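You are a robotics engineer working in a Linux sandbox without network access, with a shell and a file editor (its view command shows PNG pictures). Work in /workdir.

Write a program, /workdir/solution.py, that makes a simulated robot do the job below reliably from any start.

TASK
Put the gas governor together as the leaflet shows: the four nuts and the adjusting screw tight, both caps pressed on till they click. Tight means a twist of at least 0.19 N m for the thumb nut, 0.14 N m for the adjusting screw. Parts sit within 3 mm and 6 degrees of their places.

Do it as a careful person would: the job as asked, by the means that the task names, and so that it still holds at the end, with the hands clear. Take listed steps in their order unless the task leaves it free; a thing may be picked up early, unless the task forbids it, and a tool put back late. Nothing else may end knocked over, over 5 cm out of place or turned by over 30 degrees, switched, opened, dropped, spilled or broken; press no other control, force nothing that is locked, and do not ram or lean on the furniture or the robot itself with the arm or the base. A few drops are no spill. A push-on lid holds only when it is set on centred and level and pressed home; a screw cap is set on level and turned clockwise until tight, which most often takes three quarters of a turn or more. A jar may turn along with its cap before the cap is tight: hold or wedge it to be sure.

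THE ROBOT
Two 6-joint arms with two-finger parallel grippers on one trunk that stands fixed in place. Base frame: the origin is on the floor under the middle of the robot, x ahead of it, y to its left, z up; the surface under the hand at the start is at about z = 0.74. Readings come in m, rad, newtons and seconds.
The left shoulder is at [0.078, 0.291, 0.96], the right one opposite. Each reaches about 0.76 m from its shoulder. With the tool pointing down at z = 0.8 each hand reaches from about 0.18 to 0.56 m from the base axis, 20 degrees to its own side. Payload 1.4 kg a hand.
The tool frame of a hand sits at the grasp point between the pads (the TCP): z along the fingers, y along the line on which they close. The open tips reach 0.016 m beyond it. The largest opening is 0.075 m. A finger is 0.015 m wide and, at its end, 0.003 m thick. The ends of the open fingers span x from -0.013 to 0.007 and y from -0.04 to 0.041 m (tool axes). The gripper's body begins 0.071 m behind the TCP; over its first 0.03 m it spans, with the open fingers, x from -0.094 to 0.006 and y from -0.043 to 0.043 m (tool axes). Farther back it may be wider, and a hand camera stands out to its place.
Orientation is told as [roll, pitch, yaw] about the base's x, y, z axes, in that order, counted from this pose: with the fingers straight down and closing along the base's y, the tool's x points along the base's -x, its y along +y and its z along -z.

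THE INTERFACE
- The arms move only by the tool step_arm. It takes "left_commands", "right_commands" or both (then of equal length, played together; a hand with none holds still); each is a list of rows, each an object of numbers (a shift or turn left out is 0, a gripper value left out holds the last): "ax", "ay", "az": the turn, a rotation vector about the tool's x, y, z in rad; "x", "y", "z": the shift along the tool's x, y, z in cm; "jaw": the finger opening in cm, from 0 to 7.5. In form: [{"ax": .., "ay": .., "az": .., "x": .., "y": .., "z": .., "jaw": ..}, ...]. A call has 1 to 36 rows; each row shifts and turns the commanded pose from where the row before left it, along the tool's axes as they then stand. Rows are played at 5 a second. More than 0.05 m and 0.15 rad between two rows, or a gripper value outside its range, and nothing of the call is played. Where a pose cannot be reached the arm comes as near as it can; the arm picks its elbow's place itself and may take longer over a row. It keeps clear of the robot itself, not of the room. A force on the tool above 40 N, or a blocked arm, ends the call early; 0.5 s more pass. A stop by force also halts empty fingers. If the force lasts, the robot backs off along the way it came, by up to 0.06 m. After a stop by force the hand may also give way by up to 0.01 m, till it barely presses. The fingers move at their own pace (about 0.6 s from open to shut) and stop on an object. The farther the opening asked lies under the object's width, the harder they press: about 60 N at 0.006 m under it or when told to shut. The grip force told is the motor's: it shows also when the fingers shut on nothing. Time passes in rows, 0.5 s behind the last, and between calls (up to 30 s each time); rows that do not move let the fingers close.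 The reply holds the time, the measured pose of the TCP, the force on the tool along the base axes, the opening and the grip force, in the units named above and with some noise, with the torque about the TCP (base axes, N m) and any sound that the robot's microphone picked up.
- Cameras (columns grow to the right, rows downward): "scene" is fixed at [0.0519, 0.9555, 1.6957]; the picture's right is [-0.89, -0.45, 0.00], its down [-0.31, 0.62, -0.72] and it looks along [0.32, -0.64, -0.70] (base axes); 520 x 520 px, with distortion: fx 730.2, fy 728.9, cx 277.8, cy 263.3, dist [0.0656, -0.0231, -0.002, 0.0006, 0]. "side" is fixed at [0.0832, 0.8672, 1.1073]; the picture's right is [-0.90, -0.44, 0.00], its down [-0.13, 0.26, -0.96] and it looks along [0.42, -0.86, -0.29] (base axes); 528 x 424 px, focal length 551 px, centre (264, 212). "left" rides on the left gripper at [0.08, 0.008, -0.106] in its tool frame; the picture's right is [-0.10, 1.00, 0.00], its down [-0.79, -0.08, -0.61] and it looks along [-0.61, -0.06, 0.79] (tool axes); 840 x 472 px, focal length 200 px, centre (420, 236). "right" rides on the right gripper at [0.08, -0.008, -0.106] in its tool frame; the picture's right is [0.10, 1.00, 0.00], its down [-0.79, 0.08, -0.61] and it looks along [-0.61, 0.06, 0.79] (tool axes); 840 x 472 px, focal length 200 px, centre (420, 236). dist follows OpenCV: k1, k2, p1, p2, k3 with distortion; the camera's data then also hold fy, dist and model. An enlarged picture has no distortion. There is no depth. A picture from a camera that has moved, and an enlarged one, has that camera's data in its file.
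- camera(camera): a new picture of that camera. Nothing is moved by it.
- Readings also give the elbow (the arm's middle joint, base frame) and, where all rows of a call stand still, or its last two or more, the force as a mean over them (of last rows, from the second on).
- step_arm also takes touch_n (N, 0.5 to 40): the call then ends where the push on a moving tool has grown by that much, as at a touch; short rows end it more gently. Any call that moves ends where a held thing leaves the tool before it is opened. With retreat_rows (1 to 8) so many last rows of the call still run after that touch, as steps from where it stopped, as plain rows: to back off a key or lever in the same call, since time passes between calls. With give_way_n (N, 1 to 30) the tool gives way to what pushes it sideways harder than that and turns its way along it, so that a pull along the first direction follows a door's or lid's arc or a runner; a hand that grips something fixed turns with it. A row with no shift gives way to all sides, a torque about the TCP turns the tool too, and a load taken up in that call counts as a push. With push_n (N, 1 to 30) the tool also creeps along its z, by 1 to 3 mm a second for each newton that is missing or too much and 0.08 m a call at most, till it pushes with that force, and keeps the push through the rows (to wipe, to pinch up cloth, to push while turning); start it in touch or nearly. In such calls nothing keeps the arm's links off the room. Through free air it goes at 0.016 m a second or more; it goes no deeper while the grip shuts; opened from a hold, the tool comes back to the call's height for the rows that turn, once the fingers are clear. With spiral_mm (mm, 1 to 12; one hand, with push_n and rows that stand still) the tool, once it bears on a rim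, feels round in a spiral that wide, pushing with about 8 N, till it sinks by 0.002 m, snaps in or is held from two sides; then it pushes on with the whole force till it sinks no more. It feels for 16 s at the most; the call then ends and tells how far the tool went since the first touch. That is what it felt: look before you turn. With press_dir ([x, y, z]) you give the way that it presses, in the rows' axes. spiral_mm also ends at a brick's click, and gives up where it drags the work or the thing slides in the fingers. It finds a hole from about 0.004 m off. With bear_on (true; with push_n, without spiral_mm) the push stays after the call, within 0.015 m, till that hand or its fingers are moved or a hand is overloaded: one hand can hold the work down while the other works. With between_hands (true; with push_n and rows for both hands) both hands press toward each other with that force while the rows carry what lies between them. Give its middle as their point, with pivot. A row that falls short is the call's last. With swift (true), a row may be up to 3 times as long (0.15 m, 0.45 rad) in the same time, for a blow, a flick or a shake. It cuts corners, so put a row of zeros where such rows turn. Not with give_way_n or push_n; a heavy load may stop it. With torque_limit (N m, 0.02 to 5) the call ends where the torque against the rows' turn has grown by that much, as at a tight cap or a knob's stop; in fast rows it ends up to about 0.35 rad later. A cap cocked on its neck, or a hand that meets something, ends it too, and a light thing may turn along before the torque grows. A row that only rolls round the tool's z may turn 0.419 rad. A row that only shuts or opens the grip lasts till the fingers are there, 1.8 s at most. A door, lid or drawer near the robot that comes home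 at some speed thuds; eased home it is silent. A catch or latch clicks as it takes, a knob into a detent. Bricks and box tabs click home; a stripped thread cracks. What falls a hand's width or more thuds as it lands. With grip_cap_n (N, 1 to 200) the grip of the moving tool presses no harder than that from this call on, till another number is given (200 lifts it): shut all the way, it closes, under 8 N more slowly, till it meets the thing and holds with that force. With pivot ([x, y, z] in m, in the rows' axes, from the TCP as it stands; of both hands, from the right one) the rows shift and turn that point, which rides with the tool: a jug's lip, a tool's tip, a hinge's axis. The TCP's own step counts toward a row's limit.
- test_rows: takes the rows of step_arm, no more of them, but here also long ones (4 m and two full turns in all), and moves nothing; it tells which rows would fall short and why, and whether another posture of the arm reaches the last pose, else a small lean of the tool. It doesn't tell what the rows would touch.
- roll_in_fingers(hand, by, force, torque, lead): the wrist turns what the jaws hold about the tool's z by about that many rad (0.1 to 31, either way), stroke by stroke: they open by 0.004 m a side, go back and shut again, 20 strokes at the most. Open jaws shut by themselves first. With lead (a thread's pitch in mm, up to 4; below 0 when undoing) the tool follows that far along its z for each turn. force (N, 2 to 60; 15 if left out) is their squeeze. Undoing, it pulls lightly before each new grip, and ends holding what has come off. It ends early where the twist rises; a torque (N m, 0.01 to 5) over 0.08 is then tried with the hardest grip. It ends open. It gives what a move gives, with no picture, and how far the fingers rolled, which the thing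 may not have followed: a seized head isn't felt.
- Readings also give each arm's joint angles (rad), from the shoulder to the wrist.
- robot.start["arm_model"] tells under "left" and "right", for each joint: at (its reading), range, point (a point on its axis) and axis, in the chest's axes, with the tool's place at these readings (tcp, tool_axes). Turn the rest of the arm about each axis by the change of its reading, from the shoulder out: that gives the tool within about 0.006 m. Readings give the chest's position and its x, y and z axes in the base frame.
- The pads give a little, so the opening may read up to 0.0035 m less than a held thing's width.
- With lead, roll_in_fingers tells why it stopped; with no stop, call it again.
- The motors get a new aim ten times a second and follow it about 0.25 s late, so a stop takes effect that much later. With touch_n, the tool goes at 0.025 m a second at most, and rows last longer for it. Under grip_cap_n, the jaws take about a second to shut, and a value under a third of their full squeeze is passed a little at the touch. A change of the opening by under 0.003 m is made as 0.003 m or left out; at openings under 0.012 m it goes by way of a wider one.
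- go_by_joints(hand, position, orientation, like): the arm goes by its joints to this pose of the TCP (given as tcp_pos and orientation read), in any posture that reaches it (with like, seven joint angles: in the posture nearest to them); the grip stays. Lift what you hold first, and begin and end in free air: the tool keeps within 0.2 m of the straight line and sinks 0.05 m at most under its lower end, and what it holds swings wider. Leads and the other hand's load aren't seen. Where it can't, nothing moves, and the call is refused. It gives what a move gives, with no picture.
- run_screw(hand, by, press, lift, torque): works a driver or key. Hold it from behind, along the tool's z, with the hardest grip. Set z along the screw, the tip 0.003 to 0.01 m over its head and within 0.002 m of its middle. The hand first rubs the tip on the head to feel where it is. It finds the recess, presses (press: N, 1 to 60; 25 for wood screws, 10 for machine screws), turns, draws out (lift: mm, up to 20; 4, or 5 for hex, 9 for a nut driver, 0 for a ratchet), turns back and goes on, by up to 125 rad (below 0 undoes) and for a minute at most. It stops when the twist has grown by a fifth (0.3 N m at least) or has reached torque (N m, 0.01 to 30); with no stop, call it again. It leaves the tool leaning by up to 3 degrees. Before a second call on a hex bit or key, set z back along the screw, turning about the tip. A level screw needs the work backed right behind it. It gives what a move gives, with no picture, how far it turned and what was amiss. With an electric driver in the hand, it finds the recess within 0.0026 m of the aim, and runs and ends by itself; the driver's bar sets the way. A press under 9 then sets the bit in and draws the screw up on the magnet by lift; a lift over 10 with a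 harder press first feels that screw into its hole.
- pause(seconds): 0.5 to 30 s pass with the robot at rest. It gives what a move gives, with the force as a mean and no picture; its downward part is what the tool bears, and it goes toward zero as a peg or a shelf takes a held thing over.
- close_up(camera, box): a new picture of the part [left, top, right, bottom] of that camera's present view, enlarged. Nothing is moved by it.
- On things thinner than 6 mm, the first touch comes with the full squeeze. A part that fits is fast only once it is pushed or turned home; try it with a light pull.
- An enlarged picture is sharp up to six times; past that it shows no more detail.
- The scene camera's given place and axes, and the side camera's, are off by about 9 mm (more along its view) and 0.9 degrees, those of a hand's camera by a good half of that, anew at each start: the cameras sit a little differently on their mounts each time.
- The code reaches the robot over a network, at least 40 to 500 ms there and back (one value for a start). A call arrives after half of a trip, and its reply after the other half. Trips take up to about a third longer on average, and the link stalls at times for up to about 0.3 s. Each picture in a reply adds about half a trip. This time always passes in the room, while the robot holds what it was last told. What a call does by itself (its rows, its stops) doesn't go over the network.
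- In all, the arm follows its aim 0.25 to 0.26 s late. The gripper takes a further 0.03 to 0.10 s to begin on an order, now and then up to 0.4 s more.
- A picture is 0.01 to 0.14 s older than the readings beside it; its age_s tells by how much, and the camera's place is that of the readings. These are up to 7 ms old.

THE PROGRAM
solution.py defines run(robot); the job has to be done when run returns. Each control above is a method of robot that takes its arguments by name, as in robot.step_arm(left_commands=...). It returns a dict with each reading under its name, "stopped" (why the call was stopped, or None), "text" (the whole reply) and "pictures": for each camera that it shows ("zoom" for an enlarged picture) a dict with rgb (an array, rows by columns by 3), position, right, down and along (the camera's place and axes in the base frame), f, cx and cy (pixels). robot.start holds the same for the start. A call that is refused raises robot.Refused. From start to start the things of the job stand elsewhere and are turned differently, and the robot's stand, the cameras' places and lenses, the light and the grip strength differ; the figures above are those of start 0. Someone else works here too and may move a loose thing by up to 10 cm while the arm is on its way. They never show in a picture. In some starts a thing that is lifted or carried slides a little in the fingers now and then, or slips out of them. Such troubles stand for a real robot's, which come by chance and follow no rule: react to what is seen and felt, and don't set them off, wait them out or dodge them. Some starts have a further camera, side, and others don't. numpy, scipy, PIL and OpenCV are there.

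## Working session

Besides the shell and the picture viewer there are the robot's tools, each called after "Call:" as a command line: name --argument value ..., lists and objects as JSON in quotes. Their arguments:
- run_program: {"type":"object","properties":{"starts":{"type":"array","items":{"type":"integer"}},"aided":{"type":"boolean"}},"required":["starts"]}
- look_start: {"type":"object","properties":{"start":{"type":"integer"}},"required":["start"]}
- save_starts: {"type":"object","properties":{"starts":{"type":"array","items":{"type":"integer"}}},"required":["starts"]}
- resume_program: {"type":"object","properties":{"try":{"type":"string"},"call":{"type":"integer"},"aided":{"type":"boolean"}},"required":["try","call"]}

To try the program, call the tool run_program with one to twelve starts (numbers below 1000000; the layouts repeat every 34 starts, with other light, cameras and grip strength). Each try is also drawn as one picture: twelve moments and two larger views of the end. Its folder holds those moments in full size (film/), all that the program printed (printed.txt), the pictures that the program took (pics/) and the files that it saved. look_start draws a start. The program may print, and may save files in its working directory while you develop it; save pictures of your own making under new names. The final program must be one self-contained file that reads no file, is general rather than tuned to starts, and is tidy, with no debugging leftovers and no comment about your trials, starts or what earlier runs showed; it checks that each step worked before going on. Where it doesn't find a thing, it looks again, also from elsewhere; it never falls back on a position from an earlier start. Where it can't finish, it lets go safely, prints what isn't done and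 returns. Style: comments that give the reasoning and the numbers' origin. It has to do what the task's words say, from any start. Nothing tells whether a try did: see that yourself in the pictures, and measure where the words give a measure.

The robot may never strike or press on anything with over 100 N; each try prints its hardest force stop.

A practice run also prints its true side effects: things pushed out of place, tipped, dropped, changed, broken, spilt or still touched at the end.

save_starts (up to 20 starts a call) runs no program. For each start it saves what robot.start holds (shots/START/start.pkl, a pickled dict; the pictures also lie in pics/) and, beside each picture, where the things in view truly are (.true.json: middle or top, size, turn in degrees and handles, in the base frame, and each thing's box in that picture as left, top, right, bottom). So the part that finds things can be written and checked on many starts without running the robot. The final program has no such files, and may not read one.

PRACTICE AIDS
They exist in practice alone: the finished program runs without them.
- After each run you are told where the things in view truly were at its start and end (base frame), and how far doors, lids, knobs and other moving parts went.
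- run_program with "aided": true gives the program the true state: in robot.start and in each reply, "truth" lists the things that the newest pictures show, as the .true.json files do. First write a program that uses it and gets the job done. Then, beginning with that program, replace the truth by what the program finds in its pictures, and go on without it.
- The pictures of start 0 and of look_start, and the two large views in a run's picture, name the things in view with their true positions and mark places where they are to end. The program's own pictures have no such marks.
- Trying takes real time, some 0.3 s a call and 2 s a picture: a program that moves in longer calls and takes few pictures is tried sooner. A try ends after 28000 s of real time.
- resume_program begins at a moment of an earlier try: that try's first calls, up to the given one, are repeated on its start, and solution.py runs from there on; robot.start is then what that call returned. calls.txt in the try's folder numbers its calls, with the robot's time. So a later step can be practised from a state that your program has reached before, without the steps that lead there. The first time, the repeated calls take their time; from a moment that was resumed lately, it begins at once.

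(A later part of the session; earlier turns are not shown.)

```bash
cd /workdir; head -105 runs/004_start0/printed.txt | cut -c1-220
```

```text
/workdir/runs/004_start0 2
{} 1 -> [0.2934, 0.1601, 1.026] [0.002, -0.002, -0.005] [0.469, 0.162, 0.0, 1.466, 1.513, 1.574, 0.464] [0.2, -0.4, 0.0] 0.8 None [] 0.18
time_s: 0.8
left_tcp_pos: [0.2934, 0.1601, 1.026]
left_orientation: [0.002, -0.002, -0.005]
left_wrist_force: [0.2, -0.4, 0.0]
left_mean force: [-0.07, 0.03, -0.16]
left_moment: [-0.03, 0.0, 0.0]
left_opening: 0.075
left_grasp_force: 0.1
left_joint angles: [0.469, 0.162, 0.0, 1.466, 1.513, 1.574, 0.464]
left_elbow: [0.1159, 0.272, 1.2211]
right_tcp_pos: [0.2974, -0.1515, 0.9719]
right_orientation: [0.003, 0.0, 0.001]
right_wrist_force: [0.7, 0.0, -0.8]
right_mean force: [0.01, 0.0, -0.05]
right_moment: [0.07, -0.01, 0.02]
right_opening: 0.075
right_grasp_force: 0.1
right_joint angles: [0.483, 0.175, 0.0, 1.667, 1.299, 1.567, 0.483]
right_elbow: [0.1178, -0.2691, 1.2201]
left joints allow a turn about the tool's z of: [2.618, -1.571]
chest position: [0.0001, 0.0001, 0.9599]
chest axes: [[1.0, 0.0, 0.0], [0.0, 1.0, 0.0], [0.0, 0.0, 1.0]]
dict_keys(['stopped', 'text', 'time_s', 'left_tcp_pos', 'left_orientation', 'left_wrist_force', 'left_mean force', 'left_moment', 'left_opening', 'left_grasp_force', 'left_joint angles', 'left_elbow', 'right_tcp_pos', 'r
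{} 1 -> [0.2934, 0.1601, 1.026] [0.002, -0.002, -0.005] [0.469, 0.162, 0.0, 1.466, 1.513, 1.574, 0.464] [-0.3, -0.3, -0.9] 1.7 None [] 0.17
{'z': 0.1} 1 -> [0.2933, 0.1599, 1.0252] [0.003, 0.0, -0.005] [0.469, 0.162, 0.0, 1.47, 1.51, 1.574, 0.464] [1.1, 0.2, 0.6] 2.6 None [] 0.17
{'z': 0.1} 1 -> [0.2929, 0.1601, 1.024] [0.003, 0.0, -0.005] [0.469, 0.162, 0.0, 1.475, 1.506, 1.574, 0.464] [1.3, -0.4, 0.9] 3.5 None [] 0.18
{'z': 0.1} 1 -> [0.2929, 0.1603, 1.0228] [0.003, 0.002, -0.006] [0.469, 0.161, 0.0, 1.482, 1.503, 1.574, 0.464] [1.2, -0.9, 1.8] 4.3 None [] 0.18
{'z': 0.1} 1 -> [0.2931, 0.1601, 1.0217] [0.003, 0.0, -0.006] [0.469, 0.161, 0.0, 1.487, 1.496, 1.574, 0.464] [1.7, -0.8, 0.9] 5.2 None [] 0.18
{'z': 0.1} 1 -> [0.2929, 0.1602, 1.0206] [0.003, 0.0, -0.006] [0.469, 0.159, 0.0, 1.492, 1.492, 1.574, 0.464] [1.3, -0.3, 0.8] 6.1 None [] 0.37
{'z': 0.1} 1 -> [0.2936, 0.1607, 1.0199] [0.003, 0.0, -0.004] [0.468, 0.159, 0.0, 1.496, 1.489, 1.574, 0.464] [0.6, -0.8, 0.6] 7.0 None [] 0.16
{'z': 0.1} 1 -> [0.2931, 0.1605, 1.0186] [0.003, 0.002, -0.004] [0.468, 0.159, 0.0, 1.501, 1.485, 1.574, 0.464] [1.0, 0.0, 1.3] 7.8 None [] 0.17
{'z': 0.1} 1 -> [0.2926, 0.1606, 1.0175] [0.003, 0.002, -0.004] [0.468, 0.157, 0.0, 1.508, 1.48, 1.574, 0.464] [1.4, -0.9, 1.5] 8.7 None [] 0.16
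{'z': 0.1} 1 -> [0.2936, 0.1604, 1.0169] [0.002, 0.0, -0.004] [0.468, 0.157, 0.0, 1.508, 1.477, 1.574, 0.464] [0.2, 0.1, -0.6] 9.6 None [] 0.17
{'z': 0.1} 1 -> [0.2936, 0.1604, 1.0169] [0.003, 0.0, -0.004] [0.468, 0.157, 0.0, 1.508, 1.477, 1.574, 0.464] [0.6, 0.5, 0.3] 10.5 None [] 0.16
{'z': 0.1} 1 -> [0.2933, 0.1603, 1.0146] [0.003, 0.0, -0.006] [0.469, 0.157, 0.0, 1.518, 1.47, 1.574, 0.464] [0.9, -0.9, 0.2] 11.3 None [] 0.30
{'z': 0.1} 1 -> [0.2934, 0.1603, 1.0139] [0.003, 0.0, -0.006] [0.469, 0.155, 0.0, 1.524, 1.464, 1.574, 0.464] [0.5, -0.2, 0.4] 12.2 None [] 0.17
{'z': -0.1} 1 -> [0.2939, 0.1601, 1.0149] [0.002, -0.002, -0.005] [0.468, 0.157, 0.0, 1.517, 1.468, 1.574, 0.464] [-1.3, 0.8, -1.0] 13.1 None [] 0.17
{'z': -0.1} 1 -> [0.2942, 0.1596, 1.016] [0.002, -0.003, -0.005] [0.469, 0.157, 0.0, 1.513, 1.47, 1.574, 0.464] [-0.5, 0.9, -0.3] 14.0 None [] 0.19
{'z': -0.1} 1 -> [0.2939, 0.1605, 1.0162] [0.002, -0.002, -0.003] [0.468, 0.157, 0.0, 1.511, 1.473, 1.574, 0.464] [-0.8, 0.7, -0.3] 14.9 None [] 0.18
{'z': -0.1} 1 -> [0.2941, 0.1598, 1.0177] [0.002, -0.003, -0.005] [0.469, 0.157, 0.0, 1.504, 1.478, 1.574, 0.464] [-1.2, -0.1, -0.3] 15.7 None [] 0.17
{'z': -0.1} 1 -> [0.2934, 0.1603, 1.0184] [0.002, -0.002, -0.003] [0.468, 0.157, 0.0, 1.503, 1.482, 1.574, 0.464] [0.1, 0.2, -0.9] 16.6 None [] 0.28
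{'z': -0.1} 1 -> [0.2935, 0.16, 1.0199] [0.002, -0.003, -0.005] [0.469, 0.157, 0.0, 1.496, 1.487, 1.574, 0.464] [0.0, 0.9, -0.9] 17.5 None [] 0.17
{'z': -0.1} 1 -> [0.2933, 0.1608, 1.0206] [0.002, -0.002, -0.003] [0.468, 0.157, 0.0, 1.494, 1.491, 1.574, 0.464] [-1.1, 0.2, 0.2] 18.4 None [] 0.17
{'z': -0.1} 1 -> [0.2934, 0.1605, 1.0217] [0.002, -0.003, -0.003] [0.468, 0.157, 0.0, 1.489, 1.494, 1.574, 0.464] [0.0, 0.7, -0.6] 19.2 None [] 0.17
{'z': -0.1} 1 -> [0.2937, 0.1601, 1.0226] [0.002, -0.003, -0.005] [0.468, 0.159, 0.0, 1.484, 1.497, 1.574, 0.464] [-0.9, 0.4, -0.4] 20.1 None [] 0.19
{'z': -0.1} 1 -> [0.2934, 0.1608, 1.0234] [0.002, -0.002, -0.003] [0.468, 0.159, 0.0, 1.482, 1.501, 1.574, 0.464] [0.0, -0.7, -0.2] 21.0 None [] 0.17
{'z': -0.1} 1 -> [0.2935, 0.1601, 1.0245] [0.002, -0.003, -0.005] [0.469, 0.159, 0.0, 1.475, 1.506, 1.574, 0.464] [-1.3, 0.4, -0.2] 21.9 None [] 0.29
{'z': -0.1} 1 -> [0.294, 0.16, 1.0256] [0.002, -0.003, -0.005] [0.469, 0.161, 0.0, 1.468, 1.51, 1.574, 0.464] [-0.8, -0.7, -0.9] 22.8 None [] 0.18
{'y': 0.1} 1 -> [0.2942, 0.1604, 1.0257] [0.002, -0.003, -0.003] [0.468, 0.161, 0.0, 1.468, 1.51, 1.574, 0.464] [0.3, -0.5, 1.3] 23.6 None [] 0.17
{'y': 0.1} 1 -> [0.2941, 0.1609, 1.0258] [0.002, -0.003, -0.003] [0.466, 0.161, 0.0, 1.468, 1.51, 1.574, 0.463] [0.7, 0.3, 0.5] 24.5 None [] 0.17
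{'y': 0.1} 1 -> [0.2938, 0.1624, 1.0255] [0.002, -0.002, -0.002] [0.463, 0.159, 0.0, 1.471, 1.51, 1.574, 0.461] [0.7, -0.7, 1.1] 25.4 None [] 0.17
{'y': 0.1} 1 -> [0.2931, 0.1634, 1.0251] [0.004, -0.002, -0.002] [0.459, 0.155, 0.0, 1.477, 1.51, 1.574, 0.457] [0.8, -0.1, 0.9] 26.3 None [] 0.17
{'y': 0.1} 1 -> [0.2937, 0.1645, 1.0254] [0.004, 0.0, -0.002] [0.456, 0.155, 0.0, 1.475, 1.511, 1.574, 0.454] [0.3, -0.3, -0.7] 27.1 None [] 0.30
{'y': 0.1} 1 -> [0.2936, 0.1653, 1.0256] [0.004, 0.0, -0.002] [0.454, 0.154, 0.0, 1.478, 1.51, 1.574, 0.452] [1.3, -1.0, 0.5] 28.0 None [] 0.17
{'y': 0.1} 1 -> [0.2935, 0.1672, 1.0258] [0.004, -0.002, -0.002] [0.449, 0.152, 0.0, 1.48, 1.511, 1.574, 0.447] [0.3, -1.0, 0.2] 28.9 None [] 0.17
{'y': 0.1} 1 -> [0.2932, 0.1679, 1.0256] [0.004, 0.0, -0.002] [0.447, 0.15, 0.0, 1.482, 1.511, 1.574, 0.445] [0.1, -0.6, -0.1] 29.8 None [] 0.18
{'y': 0.1} 1 -> [0.2936, 0.1684, 1.0255] [0.004, 0.0, -0.002] [0.445, 0.15, 0.0, 1.482, 1.511, 1.574, 0.443] [-0.6, -0.1, -0.6] 30.6 None [] 0.17
{'y': 0.1} 1 -> [0.2941, 0.1697, 1.0253] [0.003, 0.001, -0.002] [0.44, 0.15, 0.0, 1.484, 1.511, 1.574, 0.438] [0.0, 0.3, 0.2] 31.5 None [] 0.17
{'y': 0.1} 1 -> [0.2935, 0.1702, 1.0261] [0.003, 0.0, -0.002] [0.44, 0.147, 0.0, 1.485, 1.511, 1.574, 0.436] [0.4, -1.4, 0.3] 32.4 None [] 0.29
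{'y': 0.1} 1 -> [0.2934, 0.1721, 1.0255] [0.003, 0.001, -0.002] [0.435, 0.145, 0.0, 1.489, 1.511, 1.574, 0.433] [1.1, -0.4, 1.6] 33.3 None [] 0.17
{'y': -0.1} 1 -> [0.293, 0.1708, 1.026] [0.003, 0.0, -0.005] [0.44, 0.145, 0.0, 1.487, 1.511, 1.574, 0.433] [0.9, 0.1, 0.7] 34.2 None [] 0.17
{'y': -0.1} 1 -> [0.2931, 0.1708, 1.026] [0.003, 0.0, -0.005] [0.44, 0.145, 0.0, 1.487, 1.511, 1.574, 0.433] [0.6, 0.5, 0.8] 35.0 None [] 0.16
{'y': -0.1} 1 -> [0.2931, 0.1704, 1.0259] [0.003, 0.0, -0.007] [0.44, 0.145, 0.0, 1.487, 1.511, 1.574, 0.435] [-1.1, 0.5, -0.5] 35.9 None [] 0.16
{'y': -0.1} 1 -> [0.2925, 0.1687, 1.026] [0.003, 0.0, -0.007] [0.445, 0.145, 0.0, 1.485, 1.511, 1.574, 0.438] [-0.4, 0.8, -0.3] 36.8 None [] 0.17
{'y': -0.1} 1 -> [0.2925, 0.1687, 1.026] [0.003, 0.0, -0.007] [0.445, 0.145, 0.0, 1.485, 1.511, 1.574, 0.438] [-1.4, 0.1, -0.3] 37.7 None [] 0.29
{'y': -0.1} 1 -> [0.2922, 0.1675, 1.0262] [0.003, 0.0, -0.007] [0.45, 0.147, 0.0, 1.484, 1.511, 1.574, 0.442] [-1.6, 1.7, -1.0] 38.5 None [] 0.17
{'y': -0.1} 1 -> [0.2929, 0.1663, 1.026] [0.003, -0.002, -0.007] [0.452, 0.15, 0.0, 1.48, 1.511, 1.574, 0.445] [-0.9, 0.7, -1.0] 39.4 None [] 0.17
{'y': -0.1} 1 -> [0.2925, 0.1654, 1.026] [0.002, -0.002, -0.007] [0.456, 0.15, 0.0, 1.48, 1.511, 1.574, 0.447] [0.1, 0.2, 0.1] 40.3 None [] 0.18
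{'y': -0.1} 1 -> [0.2924, 0.1639, 1.026] [0.002, -0.002, -0.007] [0.461, 0.154, 0.0, 1.477, 1.511, 1.574, 0.454] [-0.4, 0.4, -0.9] 41.2 None [] 0.18
{'y': -0.1} 1 -> [0.2927, 0.1635, 1.0259] [0.002, -0.002, -0.007] [0.461, 0.155, 0.0, 1.475, 1.511, 1.574, 0.454] [-1.7, 1.7, -0.1] 42.0 None [] 0.17
{'y': -0.1} 1 -> [0.2936, 0.1621, 1.026] [0.002, -0.002, -0.007] [0.464, 0.159, 0.0, 1.47, 1.511, 1.574, 0.457] [-1.5, 0.3, -0.5] 42.9 None [] 0.30
{'y': -0.1} 1 -> [0.2932, 0.161, 1.026] [0.002, -0.002, -0.007] [0.468, 0.159, 0.0, 1.47, 1.511, 1.574, 0.461] [-1.2, 0.3, -0.9] 43.8 None [] 0.20
{'x': 0.1} 1 -> [0.2927, 0.1606, 1.0259] [0.002, -0.002, -0.007] [0.469, 0.159, 0.0, 1.471, 1.511, 1.574, 0.463] [1.0, -0.4, 0.9] 44.7 None [] 0.22
{'x': 0.1} 1 -> [0.2914, 0.1611, 1.0258] [0.003, 0.0, -0.007] [0.469, 0.155, 0.0, 1.477, 1.511, 1.574, 0.463] [2.0, -0.2, 0.9] 45.6 None [] 0.19
{'x': 0.1} 1 -> [0.2906, 0.1611, 1.0256] [0.003, 0.0, -0.007] [0.471, 0.154, 0.0, 1.48, 1.511, 1.573, 0.464] [0.8, 0.3, -0.1] 46.4 None [] 0.19
{'x': 0.1} 1 -> [0.2898, 0.1609, 1.0261] [0.003, 0.0, -0.007] [0.473, 0.15, 0.0, 1.48, 1.513, 1.573, 0.466] [0.5, 0.3, 0.9] 47.3 None [] 0.18
{'x': 0.1} 1 -> [0.2886, 0.1605, 1.0255] [0.003, 0.002, -0.007] [0.475, 0.147, 0.0, 1.487, 1.511, 1.573, 0.468] [0.5, 0.3, 1.1] 48.2 None [] 0.30
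{'x': 0.1} 1 -> [0.2874, 0.1605, 1.0252] [0.003, 0.002, -0.007] [0.476, 0.143, 0.0, 1.491, 1.51, 1.573, 0.469] [0.7, 0.1, -0.3] 49.1 None [] 0.19
{'x': 0.1} 1 -> [0.287, 0.1604, 1.0261] [0.002, 0.0, -0.007] [0.478, 0.141, 0.0, 1.491, 1.511, 1.573, 0.471] [0.6, 0.2, 0.0] 50.0 None [] 0.18
{'x': 0.1} 1 -> [0.2858, 0.1609, 1.0261] [0.003, 0.0, -0.007] [0.478, 0.136, 0.0, 1.497, 1.51, 1.573, 0.471] [1.9, -0.8, 0.5] 50.8 None [] 0.18
{'x': 0.1} 1 -> [0.2848, 0.161, 1.026] [0.003, 0.0, -0.007] [0.48, 0.133, 0.0, 1.499, 1.51, 1.573, 0.473] [0.7, 0.0, 1.0] 51.7 None [] 0.17
{'x': 0.1} 1 -> [0.2833, 0.1608, 1.0259] [0.003, 0.002, -0.007] [0.482, 0.129, 0.0, 1.506, 1.51, 1.573, 0.475] [0.6, -0.6, 0.7] 52.6 None [] 0.18
{'x': 0.1} 1 -> [0.2819, 0.161, 1.0259] [0.003, 0.002, -0.007] [0.483, 0.124, 0.0, 1.513, 1.508, 1.573, 0.476] [0.8, 0.5, 0.8] 53.5 None [] 0.29
{'x': 0.1} 1 -> [0.2818, 0.1611, 1.0258] [0.003, 0.002, -0.007] [0.483, 0.124, 0.0, 1.513, 1.51, 1.573, 0.476] [0.9, -0.1, 0.5] 54.3 None [] 0.18
{'x': -0.1} 1 -> [0.2824, 0.1611, 1.0264] [0.003, 0.0, -0.007] [0.483, 0.124, 0.0, 1.508, 1.51, 1.573, 0.476] [0.3, -0.1, -1.4] 55.2 None [] 0.19
{'x': -0.1} 1 -> [0.2833, 0.1606, 1.0264] [0.002, -0.002, -0.007] [0.483, 0.127, 0.0, 1.504, 1.51, 1.573, 0.476] [-1.0, 0.0, -0.8] 56.1 None [] 0.19
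{'x': -0.1} 1 -> [0.2833, 0.1606, 1.0265] [0.002, -0.002, -0.007] [0.483, 0.127, 0.0, 1.504, 1.51, 1.573, 0.476] [-0.5, 0.7, -0.9] 57.0 None [] 0.19
{'x': -0.1} 1 -> [0.2846, 0.1604, 1.0264] [0.002, -0.002, -0.005] [0.482, 0.131, 0.0, 1.499, 1.51, 1.573, 0.476] [-0.6, 1.0, -1.1] 57.9 None [] 0.18
{'x': -0.1} 1 -> [0.2858, 0.1597, 1.0267] [0.002, -0.002, -0.005] [0.482, 0.136, 0.0, 1.494, 1.51, 1.573, 0.476] [-0.6, -0.4, -0.6] 58.7 None [] 0.29
{'x': -0.1} 1 -> [0.2867, 0.1603, 1.0262] [0.002, -0.002, -0.004] [0.478, 0.138, 0.0, 1.494, 1.51, 1.573, 0.475] [-0.4, -0.3, -0.4] 59.6 None [] 0.17
{'x': -0.1} 1 -> [0.2877, 0.1594, 1.0262] [0.002, -0.002, -0.004] [0.478, 0.143, 0.0, 1.487, 1.51, 1.573, 0.476] [-1.1, 0.8, -1.5] 60.5 None [] 0.17
{'x': -0.1} 1 -> [0.289, 0.1593, 1.0258] [0.002, -0.002, -0.002] [0.476, 0.148, 0.0, 1.482, 1.51, 1.573, 0.475] [-1.4, 0.4, -0.2] 61.4 None [] 0.17
{'x': -0.1} 1 -> [0.2898, 0.1595, 1.0257] [0.002, -0.002, -0.002] [0.475, 0.15, 0.0, 1.48, 1.51, 1.573, 0.473] [-0.1, 0.1, -0.9] 62.2 None [] 0.18
{'x': -0.1} 1 -> [0.2913, 0.1599, 1.0265] [0.002, -0.002, -0.002] [0.473, 0.154, 0.0, 1.473, 1.513, 1.573, 0.469] [-1.5, 0.5, -0.4] 63.1 None [] 0.17
{'x': -0.1} 1 -> [0.2927, 0.16, 1.0267] [0.002, -0.003, -0.002] [0.469, 0.159, 0.0, 1.468, 1.513, 1.574, 0.468] [-1.2, 0.0, -0.6] 64.0 None [] 0.34
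{'x': -0.1} 1 -> [0.2934, 0.16, 1.0267] [0.002, -0.003, -0.002] [0.468, 0.161, 0.0, 1.464, 1.513, 1.574, 0.466] [-0.7, 0.5, -0.6] 64.9 None [] 0.18
{'z': 2} 4 -> [0.2949, 0.1596, 0.947] [0.002, -0.003, -0.002] [0.468, 0.159, 0.0, 1.784, 1.196, 1.574, 0.466] [0.0, -0.4, 1.6] 66.3 None [] 0.73
{} 3 -> [0.2948, 0.1597, 0.947] [0.002, -0.002, -0.002] [0.468, 0.159, 0.0, 1.784, 1.197, 1.574, 0.466] [0.5, -0.5, 1.1] 67.6 None [] 0.24
time_s: 67.6
left_tcp_pos: [0.2948, 0.1597, 0.947]
left_orientation: [0.002, -0.002, -0.002]
left_wrist_force: [0.5, -0.5, 1.1]
left_mean force: [-0.27, -0.4, 0.5]
```

```bash
mkdir -p /workdir/dev; cd /workdir; cat > dev/base.py <<'E'
import numpy as np, pickle, time, os
from scipy.spatial.transform import Rotation as Ro
np.set_printoptions(precision=4,suppress=True,linewidth=170)
DOWN=np.diag([-1.,1.,-1.])
def rot(v): return Ro.from_rotvec(np.asarray(v,float)).as_matrix()
def rvec(R): return Ro.from_matrix(R).as_rotvec()
def rpy2R(o): return Ro.from_euler('xyz',o).as_matrix()@DOWN
def R2rpy(R): return Ro.from_matrix(R@DOWN.T).as_euler('xyz')
def ori(yaw=0,tilt=0):
    # tilt>0: fingers lean away from the camera side
    return rot([0,0,yaw])@rot([0,-tilt,0])@DOWN
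class Arm:
    def __init__(s,robot,hand,last):
        s.robot=robot;s.h=hand;s.last=last
    @property
    def r(s): return s.last[0]
    @property
    def p(s): return np.array(s.r[s.h+'_tcp_pos'])
    @property
    def R(s): return rpy2R(s.r[s.h+'_orientation'])
    @property
    def q(s): return np.array(s.r[s.h+'_joint angles'])
    @property
    def F(s): return np.array(s.r[s.h+'_wrist_force'])
    @property
    def M(s): return np.array(s.r[s.h+'_moment'])
    @property
    def opening(s): return s.r[s.h+'_opening']
    def rows(s,p,R,step=0.04,astep=0.12,p0=None,R0=None):
        p0=s.p if p0 is None else p0;R0=s.R if R0 is None else R0
        w=rvec(R0.T@R);d=np.asarray(p)-p0
        n=int(max(1,np.ceil(np.linalg.norm(d)/step),np.ceil(np.linalg.norm(w)/astep)))
        out=[]
        for i in range(n):
            Ri=R0@rot(w*i/n);t=Ri.T@d/n*100
            out.append(dict(x=float(t[0]),y=float(t[1]),z=float(t[2]),ax=float(w[0]/n),ay=float(w[1]/n),az=float(w[2]/n)))
        return out
    def step(s,rows,**k):
        while rows:
            r=s.robot.step_arm(**{s.h+'_commands':rows[:36]},**k);s.last[0]=r;rows=rows[36:]
            if r['stopped']: print('STOP',r['stopped']);break
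        return r
    def go(s,p,R=None,jaw=None,step=0.04,astep=0.12,**k):
        rows=s.rows(p,s.R if R is None else R,step,astep)
        if jaw is not None: rows[0]['jaw']=jaw*100
        return s.step(rows,**k)
    def jaw(s,w,**k): return s.step([{'jaw':w*100}],**k)
    def zoom(s,u,v,k):
        w,h=420/k,236/k
        u=min(max(u,w),840-w);v=min(max(v,h),472-h)
        return s.robot.close_up(camera=s.h,box=[u-w,v-h,u+w,v+h])
def proj(p,X):
    d=np.asarray(X)-p['position']
    return np.stack([p['cx']+p['f']*(d@p['right'])/(d@p['along']),p['cy']+p['f']*(d@p['down'])/(d@p['along'])],-1)
def campose(a):
    sg=1 if a.h=='left' else -1
    R=a.R
    return dict(position=a.p+R@[0.08,0.008*sg,-0.106],right=R@[-0.1*sg,.995,0],down=R@[-.786,-.08*sg,-.613],along=R@[-.61,-.06*sg,.79],f=200.3,cx=420,cy=236)
E
cat > solution.py <<'E'
import sys; sys.path.insert(0,'/workdir/dev')
from base import *
def run(robot):
    last=[robot.start];L=Arm(robot,'left',last);Rr=Arm(robot,'right',last)
    T={}
    for t in robot.start['truth']: T.setdefault(t['name'],[]).append(t)
    body=np.array(T['governor body'][0]['centre'])
    data=[]
    def shot(a,X,k,tag):
        u,v=proj(campose(a),X)
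        r=a.zoom(u,v,k)
        data.append(dict(tag=tag,hand=a.h,pic=r['pictures']['zoom'],p=a.p,R=a.R,q=a.q,open=a.opening,F=a.F))
    Rr.go([0.25,-0.35,0.97],ori(0))
    a=L
    for x,y,z,yaw,tilt in [(0.42,0.13,0.9,0,0),(0.45,0.13,0.9,0,0),(0.42,0.13,0.9,0,0),(0.42,0.16,0.9,0,0),(0.42,0.13,0.9,0,0),(0.42,0.13,0.87,0,0),(0.42,0.13,0.9,0,0),
          (0.42,0.13,0.9,0.3,0),(0.42,0.13,0.9,0,0),(0.42,0.13,0.9,-0.3,0),(0.42,0.13,0.9,0,0),(0.42,0.13,0.9,0,0.2),(0.42,0.13,0.9,0,0),(0.42,0.13,0.9,0,-0.2),(0.42,0.13,0.9,0,0),
          (0.48,0.13,0.87,0,0),(0.48,0.13,0.87,0,0.3),(0.46,0.18,0.88,-0.8,0),(0.48,0.2,0.88,-1.5,0),(0.44,0.2,0.88,-2.2,0),(0.43,0.05,0.88,0.7,0),(0.44,0.05,0.88,1.4,0),
          (0.35,0.13,0.95,0,0),(0.3,0.3,0.95,-0.5,0),(0.3,0.3,0.86,-0.5,0),(0.3,0.0,0.95,0.5,0),(0.36,0.2,0.85,-0.4,0.2)]:
        a.go([x,y,z],ori(yaw,tilt)); print([x,y,z,yaw,tilt],a.p,R2rpy(a.R),a.q)
        d=np.linalg.norm(campose(a)['position']-body)
        shot(a,body,min(6,max(2,d*14)),'body')
    # parts, close
    for n in ['diaphragm','valve spindle','test point cap','spring button','spring','filter ring']:
        c=np.array(T[n][0]['centre'])
        a.go([a.p[0],a.p[1],0.88])
        a.go([c[0]-0.015,c[1],0.88],ori(0))
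        for z,tilt in [(0.80,0),(0.80,0.45)]:
            a.go([c[0]-0.015-0.04*tilt,c[1],z+0.02*tilt],ori(0,tilt))
            shot(a,c,3 if n=='diaphragm' else 5,n)
    a.go([a.p[0],a.p[1],0.95],ori(0));a.go([0.25,0.35,0.97])
    for w in [0.075,0.05,0.025,0.0]:
        a.jaw(w);shot(a,a.p,2,'finger');shot(a,a.p,5,'finger')
    a=Rr
    for n,i in [('dust cap',0),('adjusting screw',0),('thumb nut',1),('governor cover',0)]:
        c=np.array(T[n][i]['centre'])
        a.go([a.p[0],a.p[1],0.9])
        a.go([c[0]-0.015,c[1],0.9],ori(0))
        for z,tilt in [(0.80,0),(0.80,0.45)]:
            if 'cover' in n: z+=0.05
            a.go([c[0]-0.015-0.04*tilt,c[1],z+0.02*tilt],ori(0,tilt))
            shot(a,c,3 if 'cover' in n else 5,n)
    a.go([a.p[0],a.p[1],0.95],ori(0))
    for x,y,z,yaw,tilt in [(0.42,0.03,0.9,0.5,0),(0.42,0.05,0.9,0.9,0),(0.40,0.05,0.88,0,0),(0.35,-0.1,0.95,0.6,0),(0.44,0.03,0.88,1.5,0),(0.46,0.07,0.88,0.8,0.3)]:
        a.go([x,y,z],ori(yaw,tilt)); print([x,y,z,yaw,tilt],a.p,R2rpy(a.R),a.q)
        d=np.linalg.norm(campose(a)['position']-body)
        shot(a,body,min(6,max(2,d*14)),'body')
    pickle.dump((robot.start,data),open('data.pkl','wb'))
E
```

```text
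(no output)
```

Call:
run_program --starts '[0]' --aided true

```text
start 0: the program ran to its end; ended at 135 s after 142 calls; force stops 0; side effects: none; picture: runs/005_start0/film.png
truly, at the start (base frame, m): governor body middle [0.5, 0.113, 0.775], turned -97.0 degrees; filter ring middle [0.297, 0.059, 0.756], turned 43.0 degrees; valve spindle middle [0.408, 0.408, 0.762], turned 124.0 degrees; diaphragm middle [0.504, 0.297, 0.75], turned 113.0 degrees; spring middle [0.367, 0.097, 0.759], turned -91.0 degrees; spring button middle [0.373, 0.141, 0.747], turned -89.0 degrees; governor cover middle [0.47, -0.093, 0.775], turned -90.0 degrees; thumb nut middle [0.613, 0.149, 0.746], turned 26.0 degrees; thumb nut middle [0.446, -0.003, 0.746], turned 119.0 degrees; thumb nut middle [0.546, -0.19, 0.746], turned 40.0 degrees; thumb nut middle [0.622, 0.092, 0.746], turned 66.0 degrees; adjusting screw middle [0.351, -0.039, 0.752], turned 51.0 degrees; dust cap middle [0.37, -0.223, 0.753], turned -128.0 degrees; test point cap middle [0.483, 0.474, 0.749], turned 118.0 degrees
truly, at the end (base frame, m): governor body middle [0.5, 0.113, 0.775], turned -97.0 degrees; filter ring middle [0.297, 0.059, 0.756], turned 43.0 degrees; valve spindle middle [0.408, 0.408, 0.762], turned 124.0 degrees; diaphragm middle [0.504, 0.297, 0.75], turned 113.0 degrees; spring middle [0.367, 0.097, 0.759], turned -91.0 degrees; spring button middle [0.373, 0.141, 0.747], turned -89.0 degrees; governor cover middle [0.47, -0.093, 0.775], turned -90.0 degrees; thumb nut middle [0.613, 0.149, 0.746], turned 26.0 degrees; thumb nut middle [0.446, -0.003, 0.746], turned 119.0 degrees; thumb nut middle [0.546, -0.19, 0.746], turned 40.0 degrees;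 thumb nut middle [0.622, 0.092, 0.746], turned 66.0 degrees; adjusting screw middle [0.351, -0.039, 0.752], turned 51.0 degrees; dust cap middle [0.37, -0.223, 0.753], turned -128.0 degrees; test point cap middle [0.483, 0.474, 0.749], turned 118.0 degrees; governor leaflet middle [0.763, 0.115, 0.873], turned -94.0 degrees; swirl disc middle [0.445, 0.72, 0.791], turned -90.0 degrees
, 0.13, 0.9, 0, 0] [0.4195 0.1292 0.9002] [ 0.005 -0.007  0.002] [0.403 0.679 0.    1.23  1.227 1.578 0.405]
[0.42, 0.13, 0.9, 0, -0.2] [0.4194 0.1308 0.8995] [-0.009  0.196  0.004] [0.368 0.901 0.    0.899 1.522 1.492 0.365]
[0.42, 0.13, 0.9, 0, 0] [0.4211 0.1291 0.8998] [ 0.005  0.008 -0.007] [0.401 0.702 0.    1.196 1.253 1.573 0.394]
[0.48, 0.13, 0.87, 0, 0] [0.4804 0.1308 0.8725] [ 0.    -0.003 -0.002] [0.351 0.995 0.    0.78  1.363 1.573 0.347]
[0.48, 0.13, 0.87, 0, 0.3] [0.4797 0.1291 0.8688] [ 0.    -0.297  0.   ] [0.391 0.658 0.    1.382 0.827 1.682 0.377]
[0.46, 0.18, 0.88, -0.8, 0] [0.4603 0.1808 0.88  ] [-0.    -0.002 -0.796] [ 0.335  0.78   0.     1.14   1.222  1.571 -0.459]
[0.48, 0.2, 0.88, -1.5, 0] [0.4791 0.1997 0.879 ] [ 0.     0.    -1.499] [ 0.33   0.735  0.     1.222  1.185  1.571 -1.171]
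[0.44, 0.2, 0.88, -2.2, 0] [0.4406 0.2013 0.88  ] [-0.007 -0.002 -2.199] [ 0.361  0.471  0.     1.641  1.037  1.571 -1.838]
[0.43, 0.05, 0.88, 0.7, 0] [0.4301 0.0484 0.8796] [0.002 0.    0.693] [0.506 0.806 0.    1.094 1.241 1.573 1.197]
[0.44, 0.05, 0.88, 1.4, 0] [0.4395 0.0501 0.8801] [-0.003  0.     1.398] [0.49  0.696 0.    1.283 1.159 1.573 1.888]
[0.35, 0.13, 0.95, 0, 0] [0.3498 0.1292 0.9499] [-0.002 -0.007  0.005] [0.473 0.394 0.    1.47  1.271 1.573 0.478]
[0.3, 0.3, 0.95, -0.5, 0] [0.3003 0.3021 0.9475] [ 0.003  0.005 -0.497] [ 0.072  0.04   0.     1.915  1.19   1.576 -0.428]
[0.3, 0.3, 0.86, -0.5, 0] [0.2981 0.2979 0.8618] [-0.002 -0.007 -0.501] [ 0.082  0.129  0.     2.175  0.831  1.567 -0.419]
[0.3, 0.0, 0.95, 0.5, 0] [0.3006 0.0004 0.9542] [0.002 0.007 0.494] [0.782 0.485 0.    1.321 1.337 1.566 1.276]
[0.36, 0.2, 0.85, -0.4, 0.2] [0.3611 0.2017 0.8468] [ 0.006 -0.204 -0.392] [ 0.321  0.271  0.     2.051  0.616  1.562 -0.07 ]
[0.42, 0.03, 0.9, 0.5, 0] [ 0.4306 -0.0628  0.9342] [ 0.    -0.023  0.129] [0.534 0.913 0.    0.684 1.525 1.58  0.405]
[0.42, 0.05, 0.9, 0.9, 0] [ 0.4293 -0.0549  0.9312] [ 0.005 -0.021  0.189] [0.552 0.937 0.    0.648 1.534 1.573 0.363]
[0.4, 0.05, 0.88, 0, 0] [0.4057 0.0138 0.896 ] [ 0.004 -0.01   0.068] [0.684 1.08  0.    0.522 1.529 1.574 0.616]
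[0.35, -0.1, 0.95, 0.6, 0] [ 0.3499 -0.0999  0.9479] [-0.005 -0.003  0.595] [0.604 0.487 0.    1.346 1.307 1.576 0.009]
[0.44, 0.03, 0.88, 1.5, 0] [ 0.4152 -0.003   0.8984] [-0.004 -0.007  1.273] [ 0.744  1.072  0.     0.531  1.532  1.571 -0.529]
[0.46, 0.07, 0.88, 0.8, 0.3] [0.44   0.0395 0.8877] [-0.019 -0.188  1.004] [ 0.742  1.203  0.     0.3    1.452  1.541 -0.257]
```

```bash
cd /workdir; cat > tools/dump.py <<'E'
import sys,pickle,numpy as np
from PIL import Image,ImageDraw
def sheet(ims,out,cols=2,w=None,labels=None):
    ims=[Image.fromarray(np.asarray(i)) if not isinstance(i,Image.Image) else i for i in ims]
    if w: ims=[i.resize((w,int(i.height*w/i.width)),Image.LANCZOS) for i in ims]
    W=max(i.width for i in ims);H=max(i.height for i in ims)
    rows=(len(ims)+cols-1)//cols
    M=Image.new('RGB',(W*cols,H*rows))
    for k,i in enumerate(ims):
        i=i.convert('RGB')
        ImageDraw.Draw(i).text((3,3),str(labels[k] if labels else k),fill=(255,0,255))
        M.paste(i,((k%cols)*W,(k//cols)*H))
    M.save(out)
E
python3 - <<'E'
import sys;sys.path.insert(0,'tools')
from dump import *
s,d=pickle.load(open('runs/005_start0/data.pkl','rb'))
print([(i,x['tag']) for i,x in enumerate(d)])
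I=[0,15,16,18,19,21];sheet([d[i]['pic']['rgb'] for i in I],'view/a.png',2,labels=I)
I=list(range(27,39));sheet([d[i]['pic']['rgb'] for i in I],'view/b.png',3,600,labels=I)
I=list(range(39,47));sheet([d[i]['pic']['rgb'] for i in I],'view/c.png',2,700,labels=I)
E
```

```text
[(0, 'body'), (1, 'body'), (2, 'body'), (3, 'body'), (4, 'body'), (5, 'body'), (6, 'body'), (7, 'body'), (8, 'body'), (9, 'body'), (10, 'body'), (11, 'body'), (12, 'body'), (13, 'body'), (14, 'body'), (15, 'body'), (16, 'body'), (17, 'body'), (18, 'body'), (19, 'body'), (20, 'body'), (21, 'body'), (22, 'body'), (23, 'body'), (24, 'body'), (25, 'body'), (26, 'body'), (27, 'diaphragm'), (28, 'diaphragm'), (29, 'valve spindle'), (30, 'valve spindle'), (31, 'test point cap'), (32, 'test point cap'), (33, 'spring button'), (34, 'spring button'), (35, 'spring'), (36, 'spring'), (37, 'filter ring'), (38, 'filter ring'), (39, 'finger'), (40, 'finger'), (41, 'finger'), (42, 'finger'), (43, 'finger'), (44, 'finger'), (45, 'finger'), (46, 'finger'), (47, 'dust cap'), (48, 'dust cap'), (49, 'adjusting screw'), (50, 'adjusting screw'), (51, 'thumb nut'), (52, 'thumb nut'), (53, 'governor cover'), (54, 'governor cover'), (55, 'body'), (56, 'body'), (57, 'body'), (58, 'body'), (59, 'body'), (60, 'body')]
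```

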